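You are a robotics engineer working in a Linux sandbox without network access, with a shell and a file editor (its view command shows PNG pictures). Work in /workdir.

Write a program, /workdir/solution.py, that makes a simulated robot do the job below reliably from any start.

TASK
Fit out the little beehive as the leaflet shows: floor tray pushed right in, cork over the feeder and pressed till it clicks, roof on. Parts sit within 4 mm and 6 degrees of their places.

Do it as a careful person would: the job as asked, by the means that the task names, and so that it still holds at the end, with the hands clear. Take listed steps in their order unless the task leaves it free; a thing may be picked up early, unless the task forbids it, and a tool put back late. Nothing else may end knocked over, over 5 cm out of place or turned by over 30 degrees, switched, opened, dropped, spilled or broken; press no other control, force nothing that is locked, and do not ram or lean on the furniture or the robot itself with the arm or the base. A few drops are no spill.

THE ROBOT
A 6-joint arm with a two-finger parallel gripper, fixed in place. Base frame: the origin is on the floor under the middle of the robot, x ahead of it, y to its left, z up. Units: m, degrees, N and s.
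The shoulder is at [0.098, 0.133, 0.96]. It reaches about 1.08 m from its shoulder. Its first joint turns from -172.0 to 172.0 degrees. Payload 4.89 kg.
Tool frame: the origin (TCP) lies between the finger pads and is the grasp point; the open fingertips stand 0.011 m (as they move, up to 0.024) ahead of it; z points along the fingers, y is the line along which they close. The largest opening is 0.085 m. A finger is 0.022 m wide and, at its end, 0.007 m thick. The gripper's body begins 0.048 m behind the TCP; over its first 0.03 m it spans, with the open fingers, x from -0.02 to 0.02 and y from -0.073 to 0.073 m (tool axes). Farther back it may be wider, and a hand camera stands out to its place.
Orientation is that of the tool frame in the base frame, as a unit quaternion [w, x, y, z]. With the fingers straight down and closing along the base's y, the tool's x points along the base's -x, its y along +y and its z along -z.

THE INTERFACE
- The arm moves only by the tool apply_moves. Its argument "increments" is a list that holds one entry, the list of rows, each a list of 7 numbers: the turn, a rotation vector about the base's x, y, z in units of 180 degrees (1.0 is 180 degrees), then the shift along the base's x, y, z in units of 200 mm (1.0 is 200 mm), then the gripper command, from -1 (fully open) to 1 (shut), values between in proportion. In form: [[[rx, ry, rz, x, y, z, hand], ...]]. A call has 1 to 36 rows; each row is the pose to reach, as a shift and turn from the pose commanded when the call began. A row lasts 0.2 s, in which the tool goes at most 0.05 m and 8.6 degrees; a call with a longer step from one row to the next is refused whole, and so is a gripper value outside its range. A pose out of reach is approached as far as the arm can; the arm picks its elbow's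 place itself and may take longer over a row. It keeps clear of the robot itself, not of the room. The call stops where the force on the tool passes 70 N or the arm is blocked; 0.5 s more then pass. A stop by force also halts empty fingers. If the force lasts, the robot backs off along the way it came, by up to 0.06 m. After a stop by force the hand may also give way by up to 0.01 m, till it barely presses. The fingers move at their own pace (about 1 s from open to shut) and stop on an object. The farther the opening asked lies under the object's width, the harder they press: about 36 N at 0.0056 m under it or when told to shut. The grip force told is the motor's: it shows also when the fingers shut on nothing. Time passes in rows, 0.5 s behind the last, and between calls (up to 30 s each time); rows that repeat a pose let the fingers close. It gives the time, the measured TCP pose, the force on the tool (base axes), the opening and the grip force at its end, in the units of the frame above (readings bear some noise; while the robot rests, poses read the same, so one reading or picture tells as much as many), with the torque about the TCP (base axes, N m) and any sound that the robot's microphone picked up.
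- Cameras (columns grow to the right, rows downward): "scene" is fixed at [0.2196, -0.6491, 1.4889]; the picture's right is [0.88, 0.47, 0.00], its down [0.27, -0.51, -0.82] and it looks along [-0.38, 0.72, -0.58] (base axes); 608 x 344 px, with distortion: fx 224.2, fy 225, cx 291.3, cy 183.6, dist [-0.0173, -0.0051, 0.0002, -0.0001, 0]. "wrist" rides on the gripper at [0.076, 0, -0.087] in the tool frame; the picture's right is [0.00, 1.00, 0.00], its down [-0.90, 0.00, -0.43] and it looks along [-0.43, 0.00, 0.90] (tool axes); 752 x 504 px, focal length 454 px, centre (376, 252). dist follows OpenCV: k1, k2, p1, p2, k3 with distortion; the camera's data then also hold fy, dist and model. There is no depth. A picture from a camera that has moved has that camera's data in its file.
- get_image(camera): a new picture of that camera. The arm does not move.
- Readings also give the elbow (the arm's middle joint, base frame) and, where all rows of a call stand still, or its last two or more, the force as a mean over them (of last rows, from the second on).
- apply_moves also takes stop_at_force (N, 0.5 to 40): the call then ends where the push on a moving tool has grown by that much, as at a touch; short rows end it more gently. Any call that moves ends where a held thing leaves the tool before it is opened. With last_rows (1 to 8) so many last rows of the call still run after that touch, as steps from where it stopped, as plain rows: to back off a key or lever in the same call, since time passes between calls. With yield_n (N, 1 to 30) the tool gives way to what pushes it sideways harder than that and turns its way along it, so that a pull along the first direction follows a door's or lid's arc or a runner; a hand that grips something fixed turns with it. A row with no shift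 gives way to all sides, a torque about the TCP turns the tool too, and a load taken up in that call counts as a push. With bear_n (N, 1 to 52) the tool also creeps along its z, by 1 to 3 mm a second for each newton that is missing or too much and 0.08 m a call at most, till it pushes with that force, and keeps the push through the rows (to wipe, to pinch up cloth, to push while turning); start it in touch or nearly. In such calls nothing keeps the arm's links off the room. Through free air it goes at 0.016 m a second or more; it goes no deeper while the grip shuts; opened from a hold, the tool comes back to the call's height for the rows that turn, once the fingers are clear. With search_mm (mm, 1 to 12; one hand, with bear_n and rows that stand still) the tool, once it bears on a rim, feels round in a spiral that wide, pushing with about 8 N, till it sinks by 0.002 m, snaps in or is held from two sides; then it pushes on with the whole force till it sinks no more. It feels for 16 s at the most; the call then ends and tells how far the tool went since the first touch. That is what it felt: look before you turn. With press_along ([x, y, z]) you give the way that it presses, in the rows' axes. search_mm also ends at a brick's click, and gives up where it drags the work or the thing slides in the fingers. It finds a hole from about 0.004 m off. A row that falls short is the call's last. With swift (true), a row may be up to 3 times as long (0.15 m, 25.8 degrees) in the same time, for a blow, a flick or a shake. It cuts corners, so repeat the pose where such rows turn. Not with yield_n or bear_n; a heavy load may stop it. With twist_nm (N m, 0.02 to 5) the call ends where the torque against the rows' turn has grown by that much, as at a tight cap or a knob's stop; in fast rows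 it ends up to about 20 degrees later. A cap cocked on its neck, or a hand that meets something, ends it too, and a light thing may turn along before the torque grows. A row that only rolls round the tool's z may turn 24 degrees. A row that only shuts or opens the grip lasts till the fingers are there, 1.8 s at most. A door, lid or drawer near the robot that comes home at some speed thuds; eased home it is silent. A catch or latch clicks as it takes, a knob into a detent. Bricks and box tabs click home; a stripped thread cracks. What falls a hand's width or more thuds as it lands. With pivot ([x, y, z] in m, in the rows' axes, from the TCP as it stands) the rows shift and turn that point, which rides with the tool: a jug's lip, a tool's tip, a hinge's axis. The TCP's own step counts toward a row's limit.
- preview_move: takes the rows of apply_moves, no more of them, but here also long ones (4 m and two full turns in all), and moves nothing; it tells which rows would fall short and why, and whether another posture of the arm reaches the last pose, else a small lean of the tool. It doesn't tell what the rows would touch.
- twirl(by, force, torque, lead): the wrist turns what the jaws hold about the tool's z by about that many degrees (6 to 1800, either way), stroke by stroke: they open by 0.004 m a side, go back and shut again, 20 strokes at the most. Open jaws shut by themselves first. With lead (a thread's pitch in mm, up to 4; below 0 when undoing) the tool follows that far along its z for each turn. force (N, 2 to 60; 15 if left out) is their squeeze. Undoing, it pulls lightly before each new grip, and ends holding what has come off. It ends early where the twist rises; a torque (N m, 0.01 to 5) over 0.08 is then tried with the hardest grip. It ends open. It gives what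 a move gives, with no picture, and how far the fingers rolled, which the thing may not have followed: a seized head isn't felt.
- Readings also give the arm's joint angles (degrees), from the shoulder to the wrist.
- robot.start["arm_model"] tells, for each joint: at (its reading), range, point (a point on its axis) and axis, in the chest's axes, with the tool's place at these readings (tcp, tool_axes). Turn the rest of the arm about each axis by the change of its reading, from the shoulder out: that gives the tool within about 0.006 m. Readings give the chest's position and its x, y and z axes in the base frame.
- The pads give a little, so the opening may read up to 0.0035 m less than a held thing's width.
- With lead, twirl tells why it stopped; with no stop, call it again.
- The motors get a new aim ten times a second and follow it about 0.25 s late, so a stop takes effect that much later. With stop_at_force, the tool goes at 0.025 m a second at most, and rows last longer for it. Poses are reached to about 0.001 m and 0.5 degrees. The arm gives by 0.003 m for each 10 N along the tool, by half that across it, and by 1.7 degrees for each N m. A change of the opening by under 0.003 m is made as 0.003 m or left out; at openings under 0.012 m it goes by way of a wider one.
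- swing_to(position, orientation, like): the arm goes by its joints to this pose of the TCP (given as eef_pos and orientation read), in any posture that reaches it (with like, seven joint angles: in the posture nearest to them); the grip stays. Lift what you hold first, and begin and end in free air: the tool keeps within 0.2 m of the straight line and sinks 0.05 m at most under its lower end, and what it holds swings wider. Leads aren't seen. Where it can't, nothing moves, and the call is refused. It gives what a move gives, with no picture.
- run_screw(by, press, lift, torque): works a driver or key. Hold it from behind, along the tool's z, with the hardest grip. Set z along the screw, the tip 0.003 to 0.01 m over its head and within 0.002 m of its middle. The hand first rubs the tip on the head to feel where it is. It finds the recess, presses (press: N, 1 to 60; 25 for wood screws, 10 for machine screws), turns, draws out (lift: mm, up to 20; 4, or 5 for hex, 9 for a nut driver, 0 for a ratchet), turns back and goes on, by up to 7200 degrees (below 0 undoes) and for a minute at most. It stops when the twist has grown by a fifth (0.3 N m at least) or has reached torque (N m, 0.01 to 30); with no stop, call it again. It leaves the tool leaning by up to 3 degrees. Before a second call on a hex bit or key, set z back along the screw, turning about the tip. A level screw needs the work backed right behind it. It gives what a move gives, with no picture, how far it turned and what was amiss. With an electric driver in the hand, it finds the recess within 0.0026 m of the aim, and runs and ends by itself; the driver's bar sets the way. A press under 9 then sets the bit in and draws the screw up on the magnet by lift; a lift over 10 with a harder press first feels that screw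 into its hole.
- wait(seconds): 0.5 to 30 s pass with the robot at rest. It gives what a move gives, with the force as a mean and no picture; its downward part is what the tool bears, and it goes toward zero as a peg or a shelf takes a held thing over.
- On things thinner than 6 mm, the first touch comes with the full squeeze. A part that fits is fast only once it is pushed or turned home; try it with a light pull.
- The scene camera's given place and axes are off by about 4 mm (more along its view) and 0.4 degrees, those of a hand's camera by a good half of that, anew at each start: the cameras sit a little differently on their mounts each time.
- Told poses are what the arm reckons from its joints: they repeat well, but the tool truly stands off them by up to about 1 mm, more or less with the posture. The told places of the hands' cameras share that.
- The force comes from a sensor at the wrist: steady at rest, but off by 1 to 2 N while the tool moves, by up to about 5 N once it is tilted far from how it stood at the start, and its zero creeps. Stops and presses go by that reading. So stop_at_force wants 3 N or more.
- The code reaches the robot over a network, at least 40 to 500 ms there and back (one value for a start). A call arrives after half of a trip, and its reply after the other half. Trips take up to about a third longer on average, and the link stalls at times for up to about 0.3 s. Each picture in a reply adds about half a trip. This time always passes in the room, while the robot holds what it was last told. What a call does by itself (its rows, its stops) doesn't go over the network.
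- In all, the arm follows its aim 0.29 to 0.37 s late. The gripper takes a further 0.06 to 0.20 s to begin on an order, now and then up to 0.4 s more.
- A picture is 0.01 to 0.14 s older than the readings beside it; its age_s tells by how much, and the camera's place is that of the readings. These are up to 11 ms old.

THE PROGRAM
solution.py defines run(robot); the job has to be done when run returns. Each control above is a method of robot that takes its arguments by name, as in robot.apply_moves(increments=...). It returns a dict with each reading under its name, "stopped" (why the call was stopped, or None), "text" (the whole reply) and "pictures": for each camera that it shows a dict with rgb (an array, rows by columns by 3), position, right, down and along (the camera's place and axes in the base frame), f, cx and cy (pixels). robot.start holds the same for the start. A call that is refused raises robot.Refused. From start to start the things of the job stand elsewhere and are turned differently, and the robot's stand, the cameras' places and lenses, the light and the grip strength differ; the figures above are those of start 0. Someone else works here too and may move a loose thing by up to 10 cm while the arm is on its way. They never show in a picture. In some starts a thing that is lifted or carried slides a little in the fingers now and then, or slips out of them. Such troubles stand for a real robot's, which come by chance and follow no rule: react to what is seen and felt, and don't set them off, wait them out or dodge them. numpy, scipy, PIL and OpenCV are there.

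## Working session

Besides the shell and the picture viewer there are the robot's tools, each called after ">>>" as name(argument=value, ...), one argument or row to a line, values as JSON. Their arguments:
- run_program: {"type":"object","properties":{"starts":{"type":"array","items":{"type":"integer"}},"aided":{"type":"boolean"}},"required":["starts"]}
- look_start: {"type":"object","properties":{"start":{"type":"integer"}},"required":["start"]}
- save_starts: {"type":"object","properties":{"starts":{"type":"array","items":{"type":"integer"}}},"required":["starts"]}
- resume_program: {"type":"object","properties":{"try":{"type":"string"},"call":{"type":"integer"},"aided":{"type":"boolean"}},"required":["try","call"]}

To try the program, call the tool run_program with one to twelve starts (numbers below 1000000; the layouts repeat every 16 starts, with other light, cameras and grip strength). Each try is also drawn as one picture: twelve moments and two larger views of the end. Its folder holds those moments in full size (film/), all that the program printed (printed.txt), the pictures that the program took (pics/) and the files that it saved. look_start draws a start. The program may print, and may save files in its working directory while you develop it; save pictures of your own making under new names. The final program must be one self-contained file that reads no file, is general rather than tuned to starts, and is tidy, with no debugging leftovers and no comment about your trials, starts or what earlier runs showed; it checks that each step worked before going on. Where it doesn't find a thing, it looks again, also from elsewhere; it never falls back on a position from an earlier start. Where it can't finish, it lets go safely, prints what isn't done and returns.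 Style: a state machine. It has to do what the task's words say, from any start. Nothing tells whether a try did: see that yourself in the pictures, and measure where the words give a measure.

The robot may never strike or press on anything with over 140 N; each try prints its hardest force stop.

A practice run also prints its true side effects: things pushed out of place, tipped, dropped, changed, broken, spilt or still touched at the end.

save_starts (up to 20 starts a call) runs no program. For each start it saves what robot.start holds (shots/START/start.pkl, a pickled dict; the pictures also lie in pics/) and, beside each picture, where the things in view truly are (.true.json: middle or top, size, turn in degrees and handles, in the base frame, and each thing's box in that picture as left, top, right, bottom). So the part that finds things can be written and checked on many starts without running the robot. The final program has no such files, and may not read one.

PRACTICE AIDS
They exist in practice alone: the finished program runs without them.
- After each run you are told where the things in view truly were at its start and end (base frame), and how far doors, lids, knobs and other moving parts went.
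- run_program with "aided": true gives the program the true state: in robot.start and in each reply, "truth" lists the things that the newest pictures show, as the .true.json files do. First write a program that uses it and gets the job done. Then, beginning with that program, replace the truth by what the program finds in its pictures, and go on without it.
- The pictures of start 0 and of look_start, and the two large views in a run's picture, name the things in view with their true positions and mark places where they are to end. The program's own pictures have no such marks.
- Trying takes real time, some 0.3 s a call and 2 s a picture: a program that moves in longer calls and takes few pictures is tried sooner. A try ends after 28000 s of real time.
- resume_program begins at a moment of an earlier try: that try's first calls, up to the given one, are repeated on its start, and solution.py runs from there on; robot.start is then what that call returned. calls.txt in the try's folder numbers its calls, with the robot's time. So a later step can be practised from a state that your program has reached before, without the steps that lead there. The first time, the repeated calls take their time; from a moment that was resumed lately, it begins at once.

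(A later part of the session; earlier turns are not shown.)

```bash
cd /workdir; ls dev tmp runs; wc -l dev/p*.py solution.py
```

```text
dev:
base0.py
build.sh
dbg.py
dimfit.py
e1.py
e2.py
e3.py
e4.py
ed.py
lay.py
ld.py
lg.sh
p1_geom.py
p2_parts.py
p3_view.py
p4_arm.py
p5_find.py
p6_things.py
p7_scene.py
p8_skills.py
p9_job.py
show.py
tools.py
u.py

runs:
002_start1
003_start1
004_start1
005_start1
006_start0
006_start12
006_start13
006_start15
006_start2
006_start3
006_start5
006_start6
006_start8
006_start9
007_start0
008_start13
008_start19
008_start2
008_start22
008_start25
008_start31
008_start5
008_start8
009_start0
010_start0
011_start1
012_start1
013_start1
014_start1
015_start1
016_start1
017_start1

tmp:
Ts5.pkl
a.png
a.txt
b.png
b.txt
c.png
c.py
c2.py
c3.py
c4.py
c5.py
cal5.pkl
col.py
f1.py
f2.py
g.py
g1.py
g2.py
g3.py
g4.py
l.py
m.py
map_start0.png
map_start13.png
map_start19.png
map_start2.png
map_start22.png
map_start25.png
map_start31.png
map_start5.png
map_start8.png
o.png
p1.py
r1.txt
r2.txt
s1.py
s2.py
s3.py
s4.py
sc0.png
sc1.png
w0.png
w1.png
w2.png
w3.png
   198 dev/p1_geom.py
   120 dev/p2_parts.py
   234 dev/p3_view.py
   161 dev/p4_arm.py
    99 dev/p5_find.py
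   100 dev/p6_things.py
   151 dev/p7_scene.py
   254 dev/p8_skills.py
   385 dev/p9_job.py
  1741 solution.py
  3443 total
```

```bash
cd /workdir; cat dev/p1_geom.py dev/p2_parts.py
```

```text
"""Fits out the little beehive as its leaflet shows.

The hand camera finds each part by fitting its solid model to the edges in the pictures. A state machine then takes
the leaflet's steps in order; each one plans a grasp and a way, looks at the part in the hand, sets it in with force
stops, and checks the outcome by sight before the next begins.
"""
import copy
import functools
import itertools

import cv2
import numpy as np
from scipy.spatial import ConvexHull
from scipy.spatial.transform import Rotation

MM = 0.001
TABLE = 0.74
X, Y, Z = np.eye(3)


# ---------------------------------------------------------------- poses

def unit(v):
    return np.asarray(v, float) / np.linalg.norm(v)


def pose(p=(0, 0, 0), R=None):
    T = np.eye(4)
    T[:3, 3] = p
    if R is not None:
        T[:3, :3] = R
    return T


def shift(x=0.0, y=0.0, z=0.0):
    return pose((x, y, z))


def at_mm(x, y, z):
    return shift(x * MM, y * MM, z * MM)


def turn(axis, degrees):
    return pose(R=cv2.Rodrigues(unit(axis) * np.radians(degrees))[0])


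def planar(x, y, yaw, z=TABLE):
    c, s = np.cos(np.radians(yaw)), np.sin(np.radians(yaw))
    return np.array([[c, -s, 0, x], [s, c, 0, y], [0, 0, 1, z], [0, 0, 0, 1.0]])


def planars(places):
    """A stack of poses on the table, from rows of x, y and yaw."""
    poses = np.tile(shift(z=TABLE), (len(places), 1, 1))
    c, s = np.cos(np.radians(places[:, 2])), np.sin(np.radians(places[:, 2]))
    poses[:, 0, 0], poses[:, 0, 1], poses[:, 1, 0], poses[:, 1, 1], poses[:, :2, 3] = c, -s, s, c, places[:, :2]
    return poses


def twist(v):
    """The pose of a shift (first three) and a rotation vector (last three)."""
    return pose(v[:3], cv2.Rodrigues(np.array(v[3:], float))[0])


def inv(T):
    return pose(-T[:3, :3].T @ T[:3, 3], T[:3, :3].T)


def move(T, points):
    return np.asarray(points) @ T[:3, :3].T + T[:3, 3]


def rotvec(R):
    return Rotation.from_matrix(R[:3, :3]).as_rotvec()


def resting(shape, T):
    """The pose T, raised or lowered until the shape stands on the level zero."""
    return shift(z=-move(T, shape.corners)[:, 2].min()) @ T


def yaw_of(T):
    return np.degrees(np.arctan2(T[1, 0], T[0, 0]))


def levelled(T):
    """The nearest pose that stands flat on the table."""
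    return planar(T[0, 3], T[1, 3], yaw_of(T))


def tilt_of(T):
    return np.degrees(np.arccos(np.clip(T[2, 2], -1, 1)))


def wrap(degrees):
    return (degrees + 180.0) % 360.0 - 180.0


def apart(A, B):
    """Distance and angle between two poses."""
    cos = (np.trace(A[:3, :3].T @ B[:3, :3]) - 1) / 2
    return np.linalg.norm(A[:3, 3] - B[:3, 3]), np.degrees(np.arccos(np.clip(cos, -1, 1)))


def blend(A, B, t):
    R = cv2.Rodrigues(rotvec(B[:3, :3] @ A[:3, :3].T) * t)[0] @ A[:3, :3]
    return pose(A[:3, 3] + (B[:3, 3] - A[:3, 3]) * t, R)


# ---------------------------------------------------------------- shapes

class Solid:
    """A convex piece of a thing, given by its corners in mm."""

    def __init__(self, corners, drawn=True):
        self.corners, self.drawn = np.array(corners, float) * MM, drawn
        self.planes = np.unique(np.round(ConvexHull(self.corners).equations, 7) + 0.0, axis=0)

    def edge_points(self, spacing):
        """Rows of a point on an edge, the edge's direction and the normals of its two faces."""
        on = np.abs(self.corners @ self.planes[:, :3].T + self.planes[:, 3]) < 1e-6
        rows = []
        for i, j in itertools.combinations(range(len(self.planes)), 2):
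            ends = self.corners[on[:, i] & on[:, j]]
            if len(ends) >= 2:
                a, b = max(itertools.combinations(ends, 2), key=lambda pair: np.linalg.norm(pair[0] - pair[1]))
                count = max(1, round(np.linalg.norm(b - a) / (spacing * MM)))
                rows += [np.r_[a + (b - a) * (k + 0.5) / count, unit(b - a), self.planes[i, :3], self.planes[j, :3]]
                         for k in range(count)]
        return np.array(rows)


def box(xs, ys, zs, drawn=True):
    return Solid(list(itertools.product(xs, ys, zs)), drawn)


def prism(outline, axis, ends, drawn=True):
    return Solid([np.insert(np.array(p, float), axis, e) for p in outline for e in ends], drawn)


def circle(x, y, radius, n=20):
    a = np.arange(n) * 2 * np.pi / n
    return np.stack([x + radius * np.cos(a), y + radius * np.sin(a)], 1)


def both(half):
    return -half, half


class Bulk:
    """The room that a thing made of solids takes up."""

    def __init__(self, solids):
        self.solids = solids
        self.corners = np.vstack([s.corners for s in solids])
        self.low, self.high = self.corners.min(0), self.corners.max(0)
        self.middle = (self.low + self.high) / 2
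        self.radius = np.linalg.norm(self.corners - self.middle, axis=1).max()
        self.planes = np.vstack([s.planes for s in solids])
        self.first = np.cumsum([0] + [len(s.planes) for s in solids[:-1]])

    def depth(self, points):
        """About how far the points lie outside; below zero inside."""
        d = points @ self.planes[:, :3].T + self.planes[:, 3]
        return np.maximum.reduceat(d, self.first, axis=1).min(1)

    def hides(self, points, eye):
        """Whether the thing stands between each point and the eye."""
        d0 = points @ self.planes[:, :3].T + self.planes[:, 3]
        rate = self.planes[:, :3] @ eye + self.planes[:, 3] - d0
        rate[np.abs(rate) < 1e-12] = 1e-12
        t = -d0 / rate
        enter = np.maximum.reduceat(np.where(rate < 0, t, 0.0), self.first, axis=1)
        leave = np.minimum.reduceat(np.where(rate > 0, t, 1.0), self.first, axis=1)
        return (np.maximum(enter, 0) < np.minimum(leave, 1)).any(1)


class Shape(Bulk):
    """A thing's bulk, with points along its outer edges and along marks (lines and their normals) drawn on it."""

    def __init__(self, solids, spacing=5.0, marks=()):
        super().__init__(solids)
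        rows = np.vstack([s.edge_points(spacing) for s in solids if s.drawn])
        p, m, n = rows[:, :3], rows[:, 6:9], rows[:, 9:]
        rows = rows[(self.depth(p + MM * (0.3 * m - 0.2 * n)) > 0) & (self.depth(p + MM * (0.3 * n - 0.2 * m)) > 0)]
        for line, normal in marks:
            line = np.array(line) * MM
            rows = np.vstack([rows] + [np.r_[(a + b) / 2, unit(b - a), normal, normal] for a, b in zip(line, line[1:])])
        self.points, self.tangents, self.left, self.right = np.split(rows, 4, axis=1)
        self.sharp = (np.sum(self.left * self.right, 1) < 0.88) | np.all(self.left == self.right, 1)
        self.cage = self._cage()

    def _cage(self):
        """Points that stand for the shape in tests of room: along its outer edges and over its underside."""
        xs, ys = (np.linspace(a, b, 2 + int((b - a) / 0.02)) for a, b in zip(self.low[:2], self.high[:2]))
        under = np.array([(x, y, self.low[2]) for x in xs for y in ys])
        edges = Solid(self.corners / MM).edge_points(16)[:, :3]
        return np.vstack([p[self.depth(p) < 0.5 * MM] for p in (edges, under)] + [self.corners[ConvexHull(self.corners).vertices]])


# ---------------------------------------------------------------- the parts (mm, origin under the middle)

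FRAME_SLOTS = (-89, -53, -17, 19)
GROOVE, FEEDER_BAY, ENTRANCE, FEED_HOLE = 45.0, 80.9, -53.2, 81.0
RACK_SLOTS, RACK_SHEET = (-85, -43, -1, 41), 85
RIM, LEDGE, FLOOR, BOARD_REST = 146, 129, 26, 140


def hive_shape():
    solids = [box(both(122), both(68), (0, 8)), box(both(122), both(68), (18, FLOOR)),
              box((-105, 122), both(56), (8, 18), drawn=False),
              box((ENTRANCE - 50, ENTRANCE + 50), (-98, -68), (20, FLOOR))]
    for s in (-1, 1):
        solids += [box(both(122), (56 * s, 68 * s), (8, 18)),
                   box(both(122), (62 * s, 68 * s), (FLOOR, RIM)),
                   box((116 * s, 122 * s), both(62), (FLOOR, RIM)),
                   box(both(116), (56 * s, 62 * s), (FLOOR, LEDGE), drawn=False),
                   box((110 * s, 116 * s), both(62), (FLOOR, BOARD_REST), drawn=False),
                   box((ENTRANCE + 30.8 * s, ENTRANCE + 36 * s), (-73, -68), (FLOOR, 66)),
                   box((ENTRANCE + 26 * s, ENTRANCE + 36 * s), (-76, -73), (FLOOR, 66))]
        for x in FRAME_SLOTS[:3]:
            solids.append(box((x + 11.5, x + 24.5), (56 * s, 62 * s), (LEDGE, 139.5)))
        solids += [box(xs, (56 * s, 62 * s), (LEDGE, 139.5)) for xs in ((-107.7, -100.5), (30.5, 40), (44.3, 107.7))]
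    marks = [(np.insert(circle(56.5, 77.5, r), 1, -68, axis=1), -Y) for r in (24, 11.3)]
    for normal, ends in ((-Y, [(-122, -68), (122, -68)]), (Y, [(-122, 68), (122, 68)]),
                         (-X, [(-122, -68), (-122, 68)]), (X, [(122, -68), (122, 68)])):
        marks.append((np.c_[np.linspace(*ends, 24), np.full(24, FLOOR)], normal))
    return Shape(solids, 5, marks)


def rack_shape():
    blocks = ((-107.5, -95), (-75, -53), (-33, -11), (9, 31), (51, 81.5), (88.5, 107.5))
    return Shape([box(both(107.5), both(55), (0, 8))] + [box(b, both(55), (8, 28)) for b in blocks], 6)


HIVE = hive_shape()
RACK = rack_shape()
TRAY = Shape([prism([(-98.5, -55), (100, -55), (105, -50), (105, 50), (100, 55), (-98.5, 55)], 2, (0, 3)),
              box((-104.8, -98.5), both(40), (0, 28))], 4)
GATE = Shape([box(both(30), (-3, 0), (8, 72)), box(both(4.8), (-24.8, -3), (54.5, 72))]
             + [box(xs, (-3, 0), (0, 8)) for xs in ((-30, -18.2), (-12, -8.3), both(1.8), (8.3, 12), (18.2, 30))], 2.5)
EXCLUDER = Shape([box(both(2), both(55.5), (97, 111)), box(both(2), both(49.5), (0, 6)),
                  box(both(2), (-55.5, -49.5), (0, 97)), box(both(2), (49.5, 55.5), (0, 97))], 3)
FEEDER = Shape([box((24.5 * s, 27.5 * s), both(54.5), (0, 104)) for s in (-1, 1)]
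               + [box(both(24.5), (51.5 * s, 54.5 * s), (0, 104)) for s in (-1, 1)]
               + [box(both(24.5), both(4), (3, 104)), box(both(24.5), both(51.5), (0, 3), drawn=False)], 4)
FRAME = Shape([box(both(9), both(61), (92, 100)), box(both(8), both(41), (0, 6)),
               box(both(8), (-47, -41), (0, 92)), box(both(8), (41, 47), (0, 92)),
               box(both(5), both(41), (6, 92), drawn=False)], 3)
BOARD = Shape([box(both(115), both(61), (0, 6)), prism(circle(0, 0, 11, 16), 2, (6, 22))], 4,
              [(np.c_[circle(FEED_HOLE, 0, 15, 32), np.full(32, 6)], Z)])
CORK = Shape([prism(circle(0, 0, 20, 32), 2, (7, 19)), prism(circle(0, 0, 14), 2, (0, 7), drawn=False)], 3)
ROOF = Shape([prism([(-88, 30), (-86.5, 25), (86.5, 25), (88, 30), (0, 62)], 0, both(138)),
              box(both(138), both(9.7), (50, 76)), box(both(130), both(76), (0, 25), drawn=False)], 5)
STAND = Shape([box((2.5 * s, 25 * s), both(32), (0, 26)) for s in (-1, 1)]
              + [box(both(2.5), both(32), (0, 6), drawn=False)], 4)


# ---------------------------------------------------------------- the hand

WIDEST = 0.085
CAMERA = pose((0.076, 0, -0.087), np.array([[0, 1, 0], [-0.9035, 0, -0.4286], [-0.4286, 0, 0.9035]]).T)


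def tip_ahead(opening):
    """How far the fingertips stand ahead of the TCP."""
    return 0.011 + np.sqrt(0.0575 ** 2 - (opening / 2 - 0.0055) ** 2) - 0.044


def outer_link(opening):
    """The two ends (y, z in mm) of a finger's outer link."""
    y = opening / 2 / MM
    return np.array([(y + 25.7, tip_ahead(opening) / MM - 51), (55.3 + 0.16 * y, -63.5 - 0.56 * y)])


def finger_outlines(opening):
    """Corners of convex pieces that cover the fingers, in the tool frame."""
    y, z = opening / 2 / MM, tip_ahead(opening) / MM
    pad = [(y + d, z + e) for d, e in ((0, 0), (7, -2), (0, -38), (13, -9), (13, -38))]
    link = [(y + d, z + e) for d, e in ((2, -38), (14, -38), (30, -50), (30, -62), (2, -62))]
    inner = [(y + 2, z - 46), (y + 14, z - 46), (6, -75), (25, -75)]
    outer = np.vstack([circle(*end, 6.5, 8) for end in outer_link(opening)])
    return [np.array([(x, s * a, e) for x in both(half) for a, e in outline]) * MM
            for s in (-1, 1) for half, outline in ((11, pad), (13, link), (19, inner), (12, outer))]


def pad_shape(opening):
    """The edges of the finger pads, in the tool frame."""
    y, z = opening / 2 / MM, tip_ahead(opening) / MM
    lines = []
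    for s in (-1, 1):
        lines += [((11, s * (y + 1.15), z - 36), (11, s * (y + 1.15), z - 7), X),
                  ((11, s * (y + 6.45), z - 36), (11, s * (y + 6.45), z - 7), X),
                  ((11, s * (y + 2), z - 37.45), (11, s * (y + 6), z - 37.45), X),
                  ((-11, s * y, z - 33), (-11, s * y, z - 7), -s * Y),
                  ((-5, s * y, z), (5, s * y, z), -s * Y)]
    marks = [(np.linspace(a, b, 2 + int(np.linalg.norm(np.subtract(a, b)) / 1.2)), n) for a, b, n in lines]
    return Shape([box(both(1), both(1), (-60, -58))], 5, marks)


def hand_spheres(opening):
    """Spheres (x, y, z, radius) that fill the hand and its camera, in the tool frame; the fingers' come first."""
    y, z = opening / 2 / MM, tip_ahead(opening) / MM
    rows = []
    for s in (-1, 1):
        rows += [(x, s * (y + 3.7), z - d, 3.7) for x in both(7.5) for d in (3.5, 10, 17, 25, 33)]
        rows += [(x, s * (y + out), z - d, r) for x in both(3.5)
                 for out, d, r in ((3.7, 3.5, 3.7), (9.5, 10, 3.8), (8.8, 17, 6), (10, 25, 7.5), (12, 33, 8.5))]
    for s in (-1, 1):
        rows += [(x, s * (y + 10), z - 44, 8) for x in (-11, 0, 11)]
        rows += [(x, s * a, e, 8) for x in (-5, 5) for a, e in np.linspace(*outer_link(opening), 4)]
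        rows += [(0, s * (y / 2 + 8), -64, 19), (0, s * 26, -90, 24)]
    rows += [(0, 0, -68, 20), (0, 0, -95, 33), (0, 0, -125, 39), (0, 0, -160, 42), (0, 0, -195, 42), (0, 0, -260, 43),
             (82, 0, -100, 33), (48, 0, -120, 20)]
    return np.array(rows) * MM


FINGER_SPHERES = 40
```

```bash
cd /workdir; cat dev/p9_job.py
```

```text
# ---------------------------------------------------------------- the job

class Fitting:
    """How a part goes down into the hive (mm).

    Its seat, where it comes from, the heights over the seat at which it may catch, the points of it that have to be
    in line and how closely, and how far over the seat it is let go where the fingers can't follow it down.
    """

    def __init__(self, seat, above, catches, points, tolerance, gap=0.0):
        self.seat, self.above, self.catches, self.gap = seat, at_mm(*above), catches, gap
        self.points, self.tolerance = np.array(points) * MM, tolerance * MM

    def stations(self, seat):
        return [self.above @ seat, at_mm(0, 0, max(self.catches) + 5) @ seat, at_mm(0, 0, self.gap) @ seat]

    def heights(self):
        """Heights over the seat for the way down, close together where the part could catch."""
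        heights, end = [max(self.catches) + 5.0], self.gap or -3.5
        while heights[-1] > end:
            step = 1.2 if any(-2 < heights[-1] - c < 6 for c in (*self.catches, 0)) else 4
            heights.append(max(heights[-1] - step, end))
        return heights + heights[-1:]


FITTINGS = {
    "gate": Fitting(at_mm(ENTRANCE, -68.3, FLOOR) @ turn(X, 0.8), (0, -14, 48), (40,), [(-30, 0, 0), (30, 0, 0)], 0.35),
    "excluder": Fitting(at_mm(GROOVE, 0, FLOOR), (0, 0, 132), (120, 113.5, 101), [(0, -55, 0), (0, 55, 0)], 0.35),
    "feeder": Fitting(at_mm(FEEDER_BAY, 0, FLOOR), (0, 0, 132), (120, 113.5, 101), [(0, -55, 0), (0, 55, 0)], 0.5),
    **{f"frame {i + 1}": Fitting(at_mm(x, 0, LEDGE - 92), (0, 0, 121), (109, 17, 10.5, 6), [(0, -61, 92), (0, 61, 92)], 0.4, 4)
       for i, x in enumerate(FRAME_SLOTS[::-1])},
    "crown board": Fitting(at_mm(0, 0, BOARD_REST), (0, 0, 20), (6,), [(-115, 0, 0), (115, 0, 0)], 0.45),
    "cork": Fitting(at_mm(FEED_HOLE, 0, BOARD_REST), (0, 0, 25), (6,), [(0, 0, 0)], 0.4),
    "roof": Fitting(at_mm(0, 0, 121), (0, 0, 55), (25,), [(-120, 0, 0), (120, 0, 0)], 0.55)}
TRAY_HOME, TRAY_LET_GO, TRAY_OUTSIDE = at_mm(-23.5, 0, 8), at_mm(-93, 0, 11), at_mm(-239, 0, 12)
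NUDGES = [(0, 0), (0, 0), (0.7, 0.4), (-0.7, -0.4), (0.7, -0.8), (-0.7, 0.8)]


class Job(Hand):
    """The leaflet's steps. Each state's method tells whether its step is done, and is entered anew until it is."""

    def __init__(self, robot):
        super().__init__(robot)
        self.things = self.scene.things
        self.hive, self.tray, self.gate, self.cork = (self.things[name] for name in ("hive", "floor tray", "gate", "cork"))

    def survey(self):
        scene, mount, views = self.scene, self.arm.mount, []
        for stations in (SURVEY, SECOND_SURVEY):
            views += self.sweep(stations)
            if scene.hue is None:
                scene.hue = table_hue(views)
                line_up(mount, views)
                calibrate(mount, views, [])
            for thing in self.things.values():
                if thing.name == "rack":
                    large = [t for t in self.things.values() if t.pose is not None and t.shape.radius > 0.08 and t.holder is None]
                    for t, T in zip(large, calibrate(mount, views, [t.body for t in large])):
                        scene.place(t, T)
                if thing.pose is None and thing.holder is None and (T := scene.seek(thing, views)) is not None:
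                    scene.place(thing, T)
            missing = [t.name for t in self.things.values() if t.pose is None and t.grasps]
            if not missing:
                scene.table = TableMap(views, scene.hue, scene.bodies())
                return True
        raise Trouble(f"not to be seen: {', '.join(missing)}")

    # the hive's place

    def fits(self, thing, grasp, stations, H, but=(), spare=0.0):
        """Whether the thing, held so, can go through these poses in the frame H of the hive."""
        way = [T @ grasp.pose for a, b in zip(stations, stations[1:]) for T in straight(H @ a, H @ b, 0.02)]
        if not self.arm.kinematics.reaches(way + [way[-1] @ shift(z=-0.04)]):
            return False
        seated = [t for t in self.scene.contents(self.hive) if t is not thing]
        outside = self.scene.bodies(thing, self.hive, *seated, *but)
        inside = [(HIVE, H)] + [(t.shape, H @ t.seat) for t in seated]
        return bool((self.scene.room(way, grasp.loosened, outside, (thing.shape, inv(grasp.pose))) > SNUG + (spare, spare, 0)).all()
                    and (self.scene.room(way, grasp.loosened, inside) > SNUG).all())

    def pushes(self, H, spare=0.0):
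        """Tool poses, in the tray's frame, with which the shut fingers can push it home."""
        bodies = self.scene.bodies(self.tray, self.hive) + [(HIVE, H)]
        for lean, roll in itertools.product((50, 42, 58), (180, 90, -90, 0)):
            ahead = 11 * np.cos(np.radians(lean)) if roll in (0, 180) else 7 * np.cos(np.radians(lean))
            P = at_mm(-104.8 - ahead, 0, 9) @ pointing(0, lean, roll) @ shift(z=-tip_ahead(0))
            way = straight(H @ at_mm(-12, 0, 0) @ TRAY_LET_GO @ P @ shift(z=-0.04), H @ TRAY_LET_GO @ P)
            if (self.scene.room(way + straight(way[-1], H @ TRAY_HOME @ P), 0.0, bodies) > SNUG + (0, spare, 0)).all():
                yield P

    def suits(self, H, spare):
        """Whether the hive, standing at H, leaves room to put in the tray and the gate, as far as they aren't in."""
        tray, gate, fitting = self.tray, self.gate, FITTINGS["gate"]
        return ((tray.holder is self.hive
                 or any(self.fits(tray, g, [TRAY_OUTSIDE, TRAY_LET_GO], H, spare=spare) for g in tray.grasps if g.cost < 0.1)
                 and next(self.pushes(H, spare), None) is not None)
                and any(self.fits(gate, g, fitting.stations(fitting.seat), H, [tray], spare)
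                        for g in gate.grasps if g.cost < 0.15 and g.pose[2, 0] < 0))

    def place_for_hive(self):
        """The nearest pose for the hive that suits, stands clear of the rest and leaves the low parts within reach."""
        hive, scene = self.hive, self.scene
        x, y, yaw = *hive.pose[:2, 3], yaw_of(hive.pose)
        others = scene.bodies(hive, *scene.contents(hive))
        low = np.array([move(t.pose, t.grasps[0].pose[:3, 3]) for t in self.things.values()
                        if t.grasps and t.holder is None and t.shape.high[2] < 0.08]) * (1, 1, 0) + (0, 0, TABLE + 0.022)
        steps = np.arange(-0.2, 0.21, 0.02)
        places = np.array(list(itertools.product(x + steps, y + steps, yaw + np.arange(-180, 180, 15))))
        reach = np.linalg.norm(places[:, :2] - self.arm.kinematics.shoulder[:2], axis=1)
        places, reach = places[reach < 0.8], reach[reach < 0.8]
        cost = np.hypot(places[:, 0] - x, places[:, 1] - y) / 0.1 + np.abs(places[:, 2] - yaw) / 120 + np.abs(reach - 0.65) / 0.15
        rim = np.unique(np.c_[HIVE.cage[:, :2], np.full(len(HIVE.cage), 0.016)], axis=0)
        for H in planars(places[np.argsort(cost)]):
            foot = move(H, rim)
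            if (scene.table.margin(foot).min() > 0.03 and scene.gaps(foot, others).min() > 0.015
                    and HIVE.depth(move(inv(H), low)).min() > 0.06 and self.suits(H, 0.012)
                    and self.choose(hive, hive.pose, hive.grasps, lambda g: self.can_leave(hive, g, H))):
                return H
        raise Trouble("there is no place for the hive")

    def make_room(self):
        """Stands the hive where its tray slot and its front are free, and measures it and the camera's mount there."""
        hive = self.hive
        if not self.suits(hive.pose, 0.004):
            H = self.place_for_hive()
            note("hive to", H, hive.pose)
            if not self.pick(hive, hive.grasps, lambda g: self.can_leave(hive, g, H)):
                return False
            self.lift(0.012)
            self.set_down(H)
            self.release(self.grasp.opening)
            self.scene.place(hive, H)
        views = self.views_of(hive, 0.3, 3)
        if not self.verify(hive, views):
            return False
        self.scene.place(hive, calibrate(self.arm.mount, views, [hive.body])[0])
        note("mount", self.arm.mount.error * np.r_[[1000] * 3, [57.3] * 3], hive.pose)
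        return self.suits(hive.pose, 0.0)

    def tool_for(self, station):
        """The tool's pose with which the thing in the hand stands at this pose in the hive's frame."""
        return self.hive.pose @ station @ inv(self.hold)

    def offset(self, seat, T):
        """Where the pose T lies from a seat in the hive."""
        return inv(seat) @ inv(self.hive.pose) @ T

    def hover(self, station):
        """Brings what is held to a pose by the hive, and makes sure there of the hive and of the hold."""
        hive = self.hive
        for _ in range(4):
            tool = self.tool_for(station)
            blind = len(self.view.seen_from(tool).visible(*hive.body, self.in_sight(tool, hive))) < 120
            if blind:
                known = hive.pose
                self.verify(hive, self.views_of(hive, 0.42))
                if np.all(np.less(apart(known, hive.pose), (1.5 * MM, 0.7))):
                    self.scene.place(hive, known)
            if np.dot(apart(self.arm.aim, self.tool_for(station)), (1, MM)) > 3 * MM:
                self.travel(self.tool_for(station))
            self.check_load()
            if (blind or self.verify(hive, [self.view])) and np.dot(apart(self.arm.aim, self.tool_for(station)), (1, MM)) < 12 * MM:
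                return
        raise Trouble(f"the {self.held.name} can't be brought in line")

    # the floor tray

    def insert_tray(self):
        tray, hive = self.tray, self.hive
        if self.held is not tray:
            if not self.suits(hive.pose, 0.0):
                self.make_room()
            if not self.pick(tray, tray.grasps, lambda g: self.fits(tray, g, [TRAY_OUTSIDE, TRAY_LET_GO], hive.pose)):
                raise Trouble("the floor tray can't be taken")
            self.lift(0.03)
        for nudge in NUDGES[1:]:
            aside = at_mm(0, *nudge)
            self.hover(at_mm(-6, 0, 0) @ TRAY_OUTSIDE)
            outside = self.tool_for(aside @ TRAY_OUTSIDE)
            self.go([outside], speed=0.03)
            self.arm.settle(outside, move(self.hold, [(0.105, 0, 0), (-0.1, 0, 0)]), 0.7 * MM, (1, 1, 0.5))
            tray.haunts.append(hive.pose @ at_mm(0, 0, -3) @ TRAY_LET_GO)
            self.feel(self.tool_for(aside @ TRAY_LET_GO), 0.02)
            note("tray in", self.offset(TRAY_LET_GO, self.arm.tool @ self.hold))
            if self.offset(TRAY_LET_GO, self.arm.tool @ self.hold)[0, 3] > -4 * MM:
                self.release(self.grasp.loosened)
                tray.holder, tray.seat = hive, inv(hive.pose) @ tray.pose
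                return True
            self.go([outside], speed=0.04)
        raise Trouble("the floor tray doesn't go into its slot")

    def push_tray(self):
        tray, hive = self.tray, self.hive
        P = next(self.pushes(hive.pose), None)
        if P is None:
            raise Trouble("there is no room to push the floor tray")
        start = at_mm(tray.seat[0, 3] / MM - 8, 0, 11) @ P
        self.travel(hive.pose @ start @ shift(z=-0.04))
        self.arm.open_to(0)
        if not self.verify(hive, [self.look()]):
            return False
        self.go([hive.pose @ start], speed=0.06)
        self.feel(hive.pose @ at_mm(3, 0, 3) @ TRAY_HOME @ P, 0.012)
        felt = self.offset(TRAY_HOME, self.arm.tool @ inv(P))[0, 3]
        back = shift(*(-0.012 * hive.pose[:3, 0])) @ self.arm.aim
        self.go([back, back @ shift(z=-0.07)], speed=0.06)
        self.arm.open_to(WIDEST)
        tray.seat = shift(min(felt, 0)) @ TRAY_HOME
        self.verify(hive, [self.look()])
        seen = self.refit(tray, [self.view], sigmas=(6, 1, 1, 0.3, 0.3, 0.5))
        note("tray home", felt, seen, self.offset(TRAY_HOME, tray.pose))
        return (self.offset(TRAY_HOME, tray.pose)[0, 3] if seen else felt) > -1.5 * MM

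    # the gate

    def turn_gate(self, usable):
        """Tips the gate onto its back, so that its lug can be taken; if need be, first lays it where that can be done."""
        gate, spots = self.gate, self.free_spots(self.gate, 0.06)
        lugs = [g for g in gate.grasps if usable(g)]
        middle = at_mm(0, -30, 0)
        landings = list(itertools.islice((S @ middle for S in spots if self.choose(gate, S @ middle @ ON_BACK, lugs)), 30))

        @functools.cache
        def tipping(grasp):
            poses = (S @ resting(GATE, turn(X, -lean)) for lean in (32, 24, 17) for S in landings)
            return next((T for T in poses if self.can_leave(gate, grasp, T)), None)

        sides = side_grasps()
        if self.pick(gate, sides, lambda g: tipping(g) is not None):
            T = tipping(self.grasp)
            after = levelled(T) @ at_mm(0, 6, 0) @ ON_BACK
        else:
            sides = [g for g in sides if g.cost == 0 and tipping(g) is not None]
            poses = (S @ inv(middle) @ FACE_DOWN for S in spots)
            stages = list(itertools.islice((T for T in poses if self.choose(gate, T, sides)), 30))

            def stage(grasp):
                return next((T for T in stages if self.can_leave(gate, grasp, shift(z=2 * MM) @ T)), None)

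            if not self.pick(gate, side_grasps() + end_grasps(), lambda g: stage(g) is not None):
                raise Trouble("the gate can't be taken")
            T = after = stage(self.grasp)
        self.lift(0.035)
        self.check_load()
        self.set_down(T)
        self.release(WIDEST)
        gate.pose = after
        self.verify(gate, self.views_of(gate, 0.25))

    def insert_gate(self):
        gate, fitting = self.gate, FITTINGS["gate"]

        def usable(grasp):
            return self.fits(gate, grasp, fitting.stations(fitting.seat), self.hive.pose)

        if self.held is not gate:
            if not self.suits(self.hive.pose, 0.0):
                self.make_room()
            if not self.pick(gate, gate.grasps, usable):
                self.turn_gate(usable)
                return False
            self.lift(0.035)
        return self.lower(gate, fitting, fitting.seat)

    # the parts that go in from above

    def insert(self, name):
        thing, fitting = self.things[name], FITTINGS[name]
        base = self.things["crown board"].seat @ inv(FITTINGS["crown board"].seat) if thing is self.cork else UPRIGHT

        def seat_for(grasp):
            seats = sorted((base @ fitting.seat @ T for T in thing.turns), key=lambda S: self.effort(self.hive.pose @ S @ grasp.pose))
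            return next((S for S in seats if self.fits(thing, grasp, fitting.stations(S), self.hive.pose)), None)

        if self.held is not thing:
            if not self.pick(thing, thing.grasps, lambda g: seat_for(g) is not None):
                raise Trouble(f"the {thing.name} can't be taken")
            self.arm.clicked &= thing is not self.cork
            self.lift(0.04)
            self.check_load()
        seat = seat_for(self.grasp)
        if seat is None:
            raise Trouble(f"there is no room to put the {thing.name} in")
        return self.lower(thing, fitting, seat)

    def effort(self, tool):
        """How far the joints have to turn to this pose."""
        now, then = self.arm.kinematics.joints([self.arm.aim, tool])
        return np.nan_to_num(np.abs(then - now).max(), nan=360)

    def lower(self, thing, fitting, seat):
        """Lowers the thing in the hand to its seat, slowly where it could catch, lets go and checks how it sits."""
        for nudge in NUDGES:
            self.hover(fitting.above @ seat)
            thing.haunts.append(self.hive.pose @ seat)
            way = [self.tool_for(at_mm(*nudge, h) @ seat) for h in fitting.heights()]
            self.go(way[:1], speed=0.05)
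            self.arm.settle(way[0], move(self.hold, fitting.points), fitting.tolerance)
            self.arm.run(way[1:], stop_at_force=4)
            self.check_hold()
            note("lowered", thing, self.offset(seat, self.arm.tool @ self.hold))
            if self.offset(seat, self.arm.tool @ self.hold)[2, 3] < (fitting.gap + 2.5) * MM:
                self.release(self.grasp.loosened)
                return self.sits(thing, seat)
            self.go([way[0], self.tool_for(fitting.above @ seat)], speed=0.05)
        raise Trouble(f"the {thing.name} doesn't go in")

    def sits(self, thing, seat):
        """Whether the part is seen in its seat."""
        hive = self.hive
        thing.holder, thing.seat = hive, seat
        self.scene.place(hive, hive.pose)
        views = self.views_of(thing, 0.3) if thing.shape.radius > 0.1 else [self.look()]
        self.refit(hive, views)
        seen = self.refit(thing, views, sigmas=(1.5, 1.5, 1.5, 0.5, 0.5, 1))
        distance, angle = apart(hive.pose @ seat, thing.pose)
        note("sits", thing, seen, self.offset(seat, thing.pose))
        if seen and distance < 3.5 * MM and (angle < 4.5 or thing is self.cork):
            thing.seat = inv(hive.pose) @ thing.pose if thing.shape in (BOARD, CORK) else seat
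            return True
        thing.holder, thing.lost = None, not seen
        return False

    def press_cork(self):
        hive, cork = self.hive, self.cork
        top = shift(*cork.seat[:2, 3], BOARD_REST * MM + 18 * MM)
        P = min((top @ pointing(0, 0, roll) @ shift(z=-tip_ahead(0)) for roll in range(0, 360, 30)), key=lambda T: self.effort(hive.pose @ T))
        self.travel(hive.pose @ at_mm(0, 0, 50) @ P)
        if not self.verify(hive, [self.look()]):
            return False
        self.arm.open_to(0)
        self.go([hive.pose @ at_mm(0, 0, 12) @ P], speed=0.05)
        for force in (22, 34):
            self.feel(hive.pose @ at_mm(0, 0, -16) @ P, 0.005, force)
            note("press", force, self.offset(P, self.arm.tool), self.arm.force)
            if self.arm.clicked:
                break
        self.go([hive.pose @ at_mm(0, 0, 80) @ P], speed=0.06)
        self.arm.open_to(WIDEST)
        self.verify(hive, self.views_of(hive, 0.3, 2))
        return self.arm.clicked

    def inspect(self):
        self.views_of(self.hive, 0.3, 3)
        return True

    # troubles

    def recover(self):
        """Brings the hand out of touch."""
        self.arm.follow([self.scene.raised(self.arm.aim, self.arm.aim[2, 3] + 0.01)], speed=0.03)

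    def give_up(self):
        pass


STATES = [("look over the table", Job.survey), ("make room round the hive", Job.make_room),
          ("put the floor tray in", Job.insert_tray), ("push the floor tray home", Job.push_tray),
          ("put the gate in", Job.insert_gate),
          *[(f"put the {name} in", functools.partial(Job.insert, name=name)) for name in list(FITTINGS)[1:-1]],
          ("press the cork till it clicks", Job.press_cork), ("put the roof on", functools.partial(Job.insert, name="roof")),
          ("check the hive", Job.inspect)]
TRIES = 6


def run(robot):
    job, state, tries = Job(robot), 0, 0
    while state < len(STATES):
        task, enter = STATES[state]
        note("STATE", task)
        try:
            done = enter(job)
        except (Trouble, robot.Refused) as trouble:
            print(f"While trying to {task}: {trouble}.")
            note("TROUBLE", trouble)
            job.recover()
            done = False
        state, tries = (state + 1, 0) if done else (state, tries + 1)
        if tries == TRIES:
            job.give_up()
            print("Not done:", "; ".join(task for task, _ in STATES[state:]))
            return
    print("The hive is fitted out.")
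```

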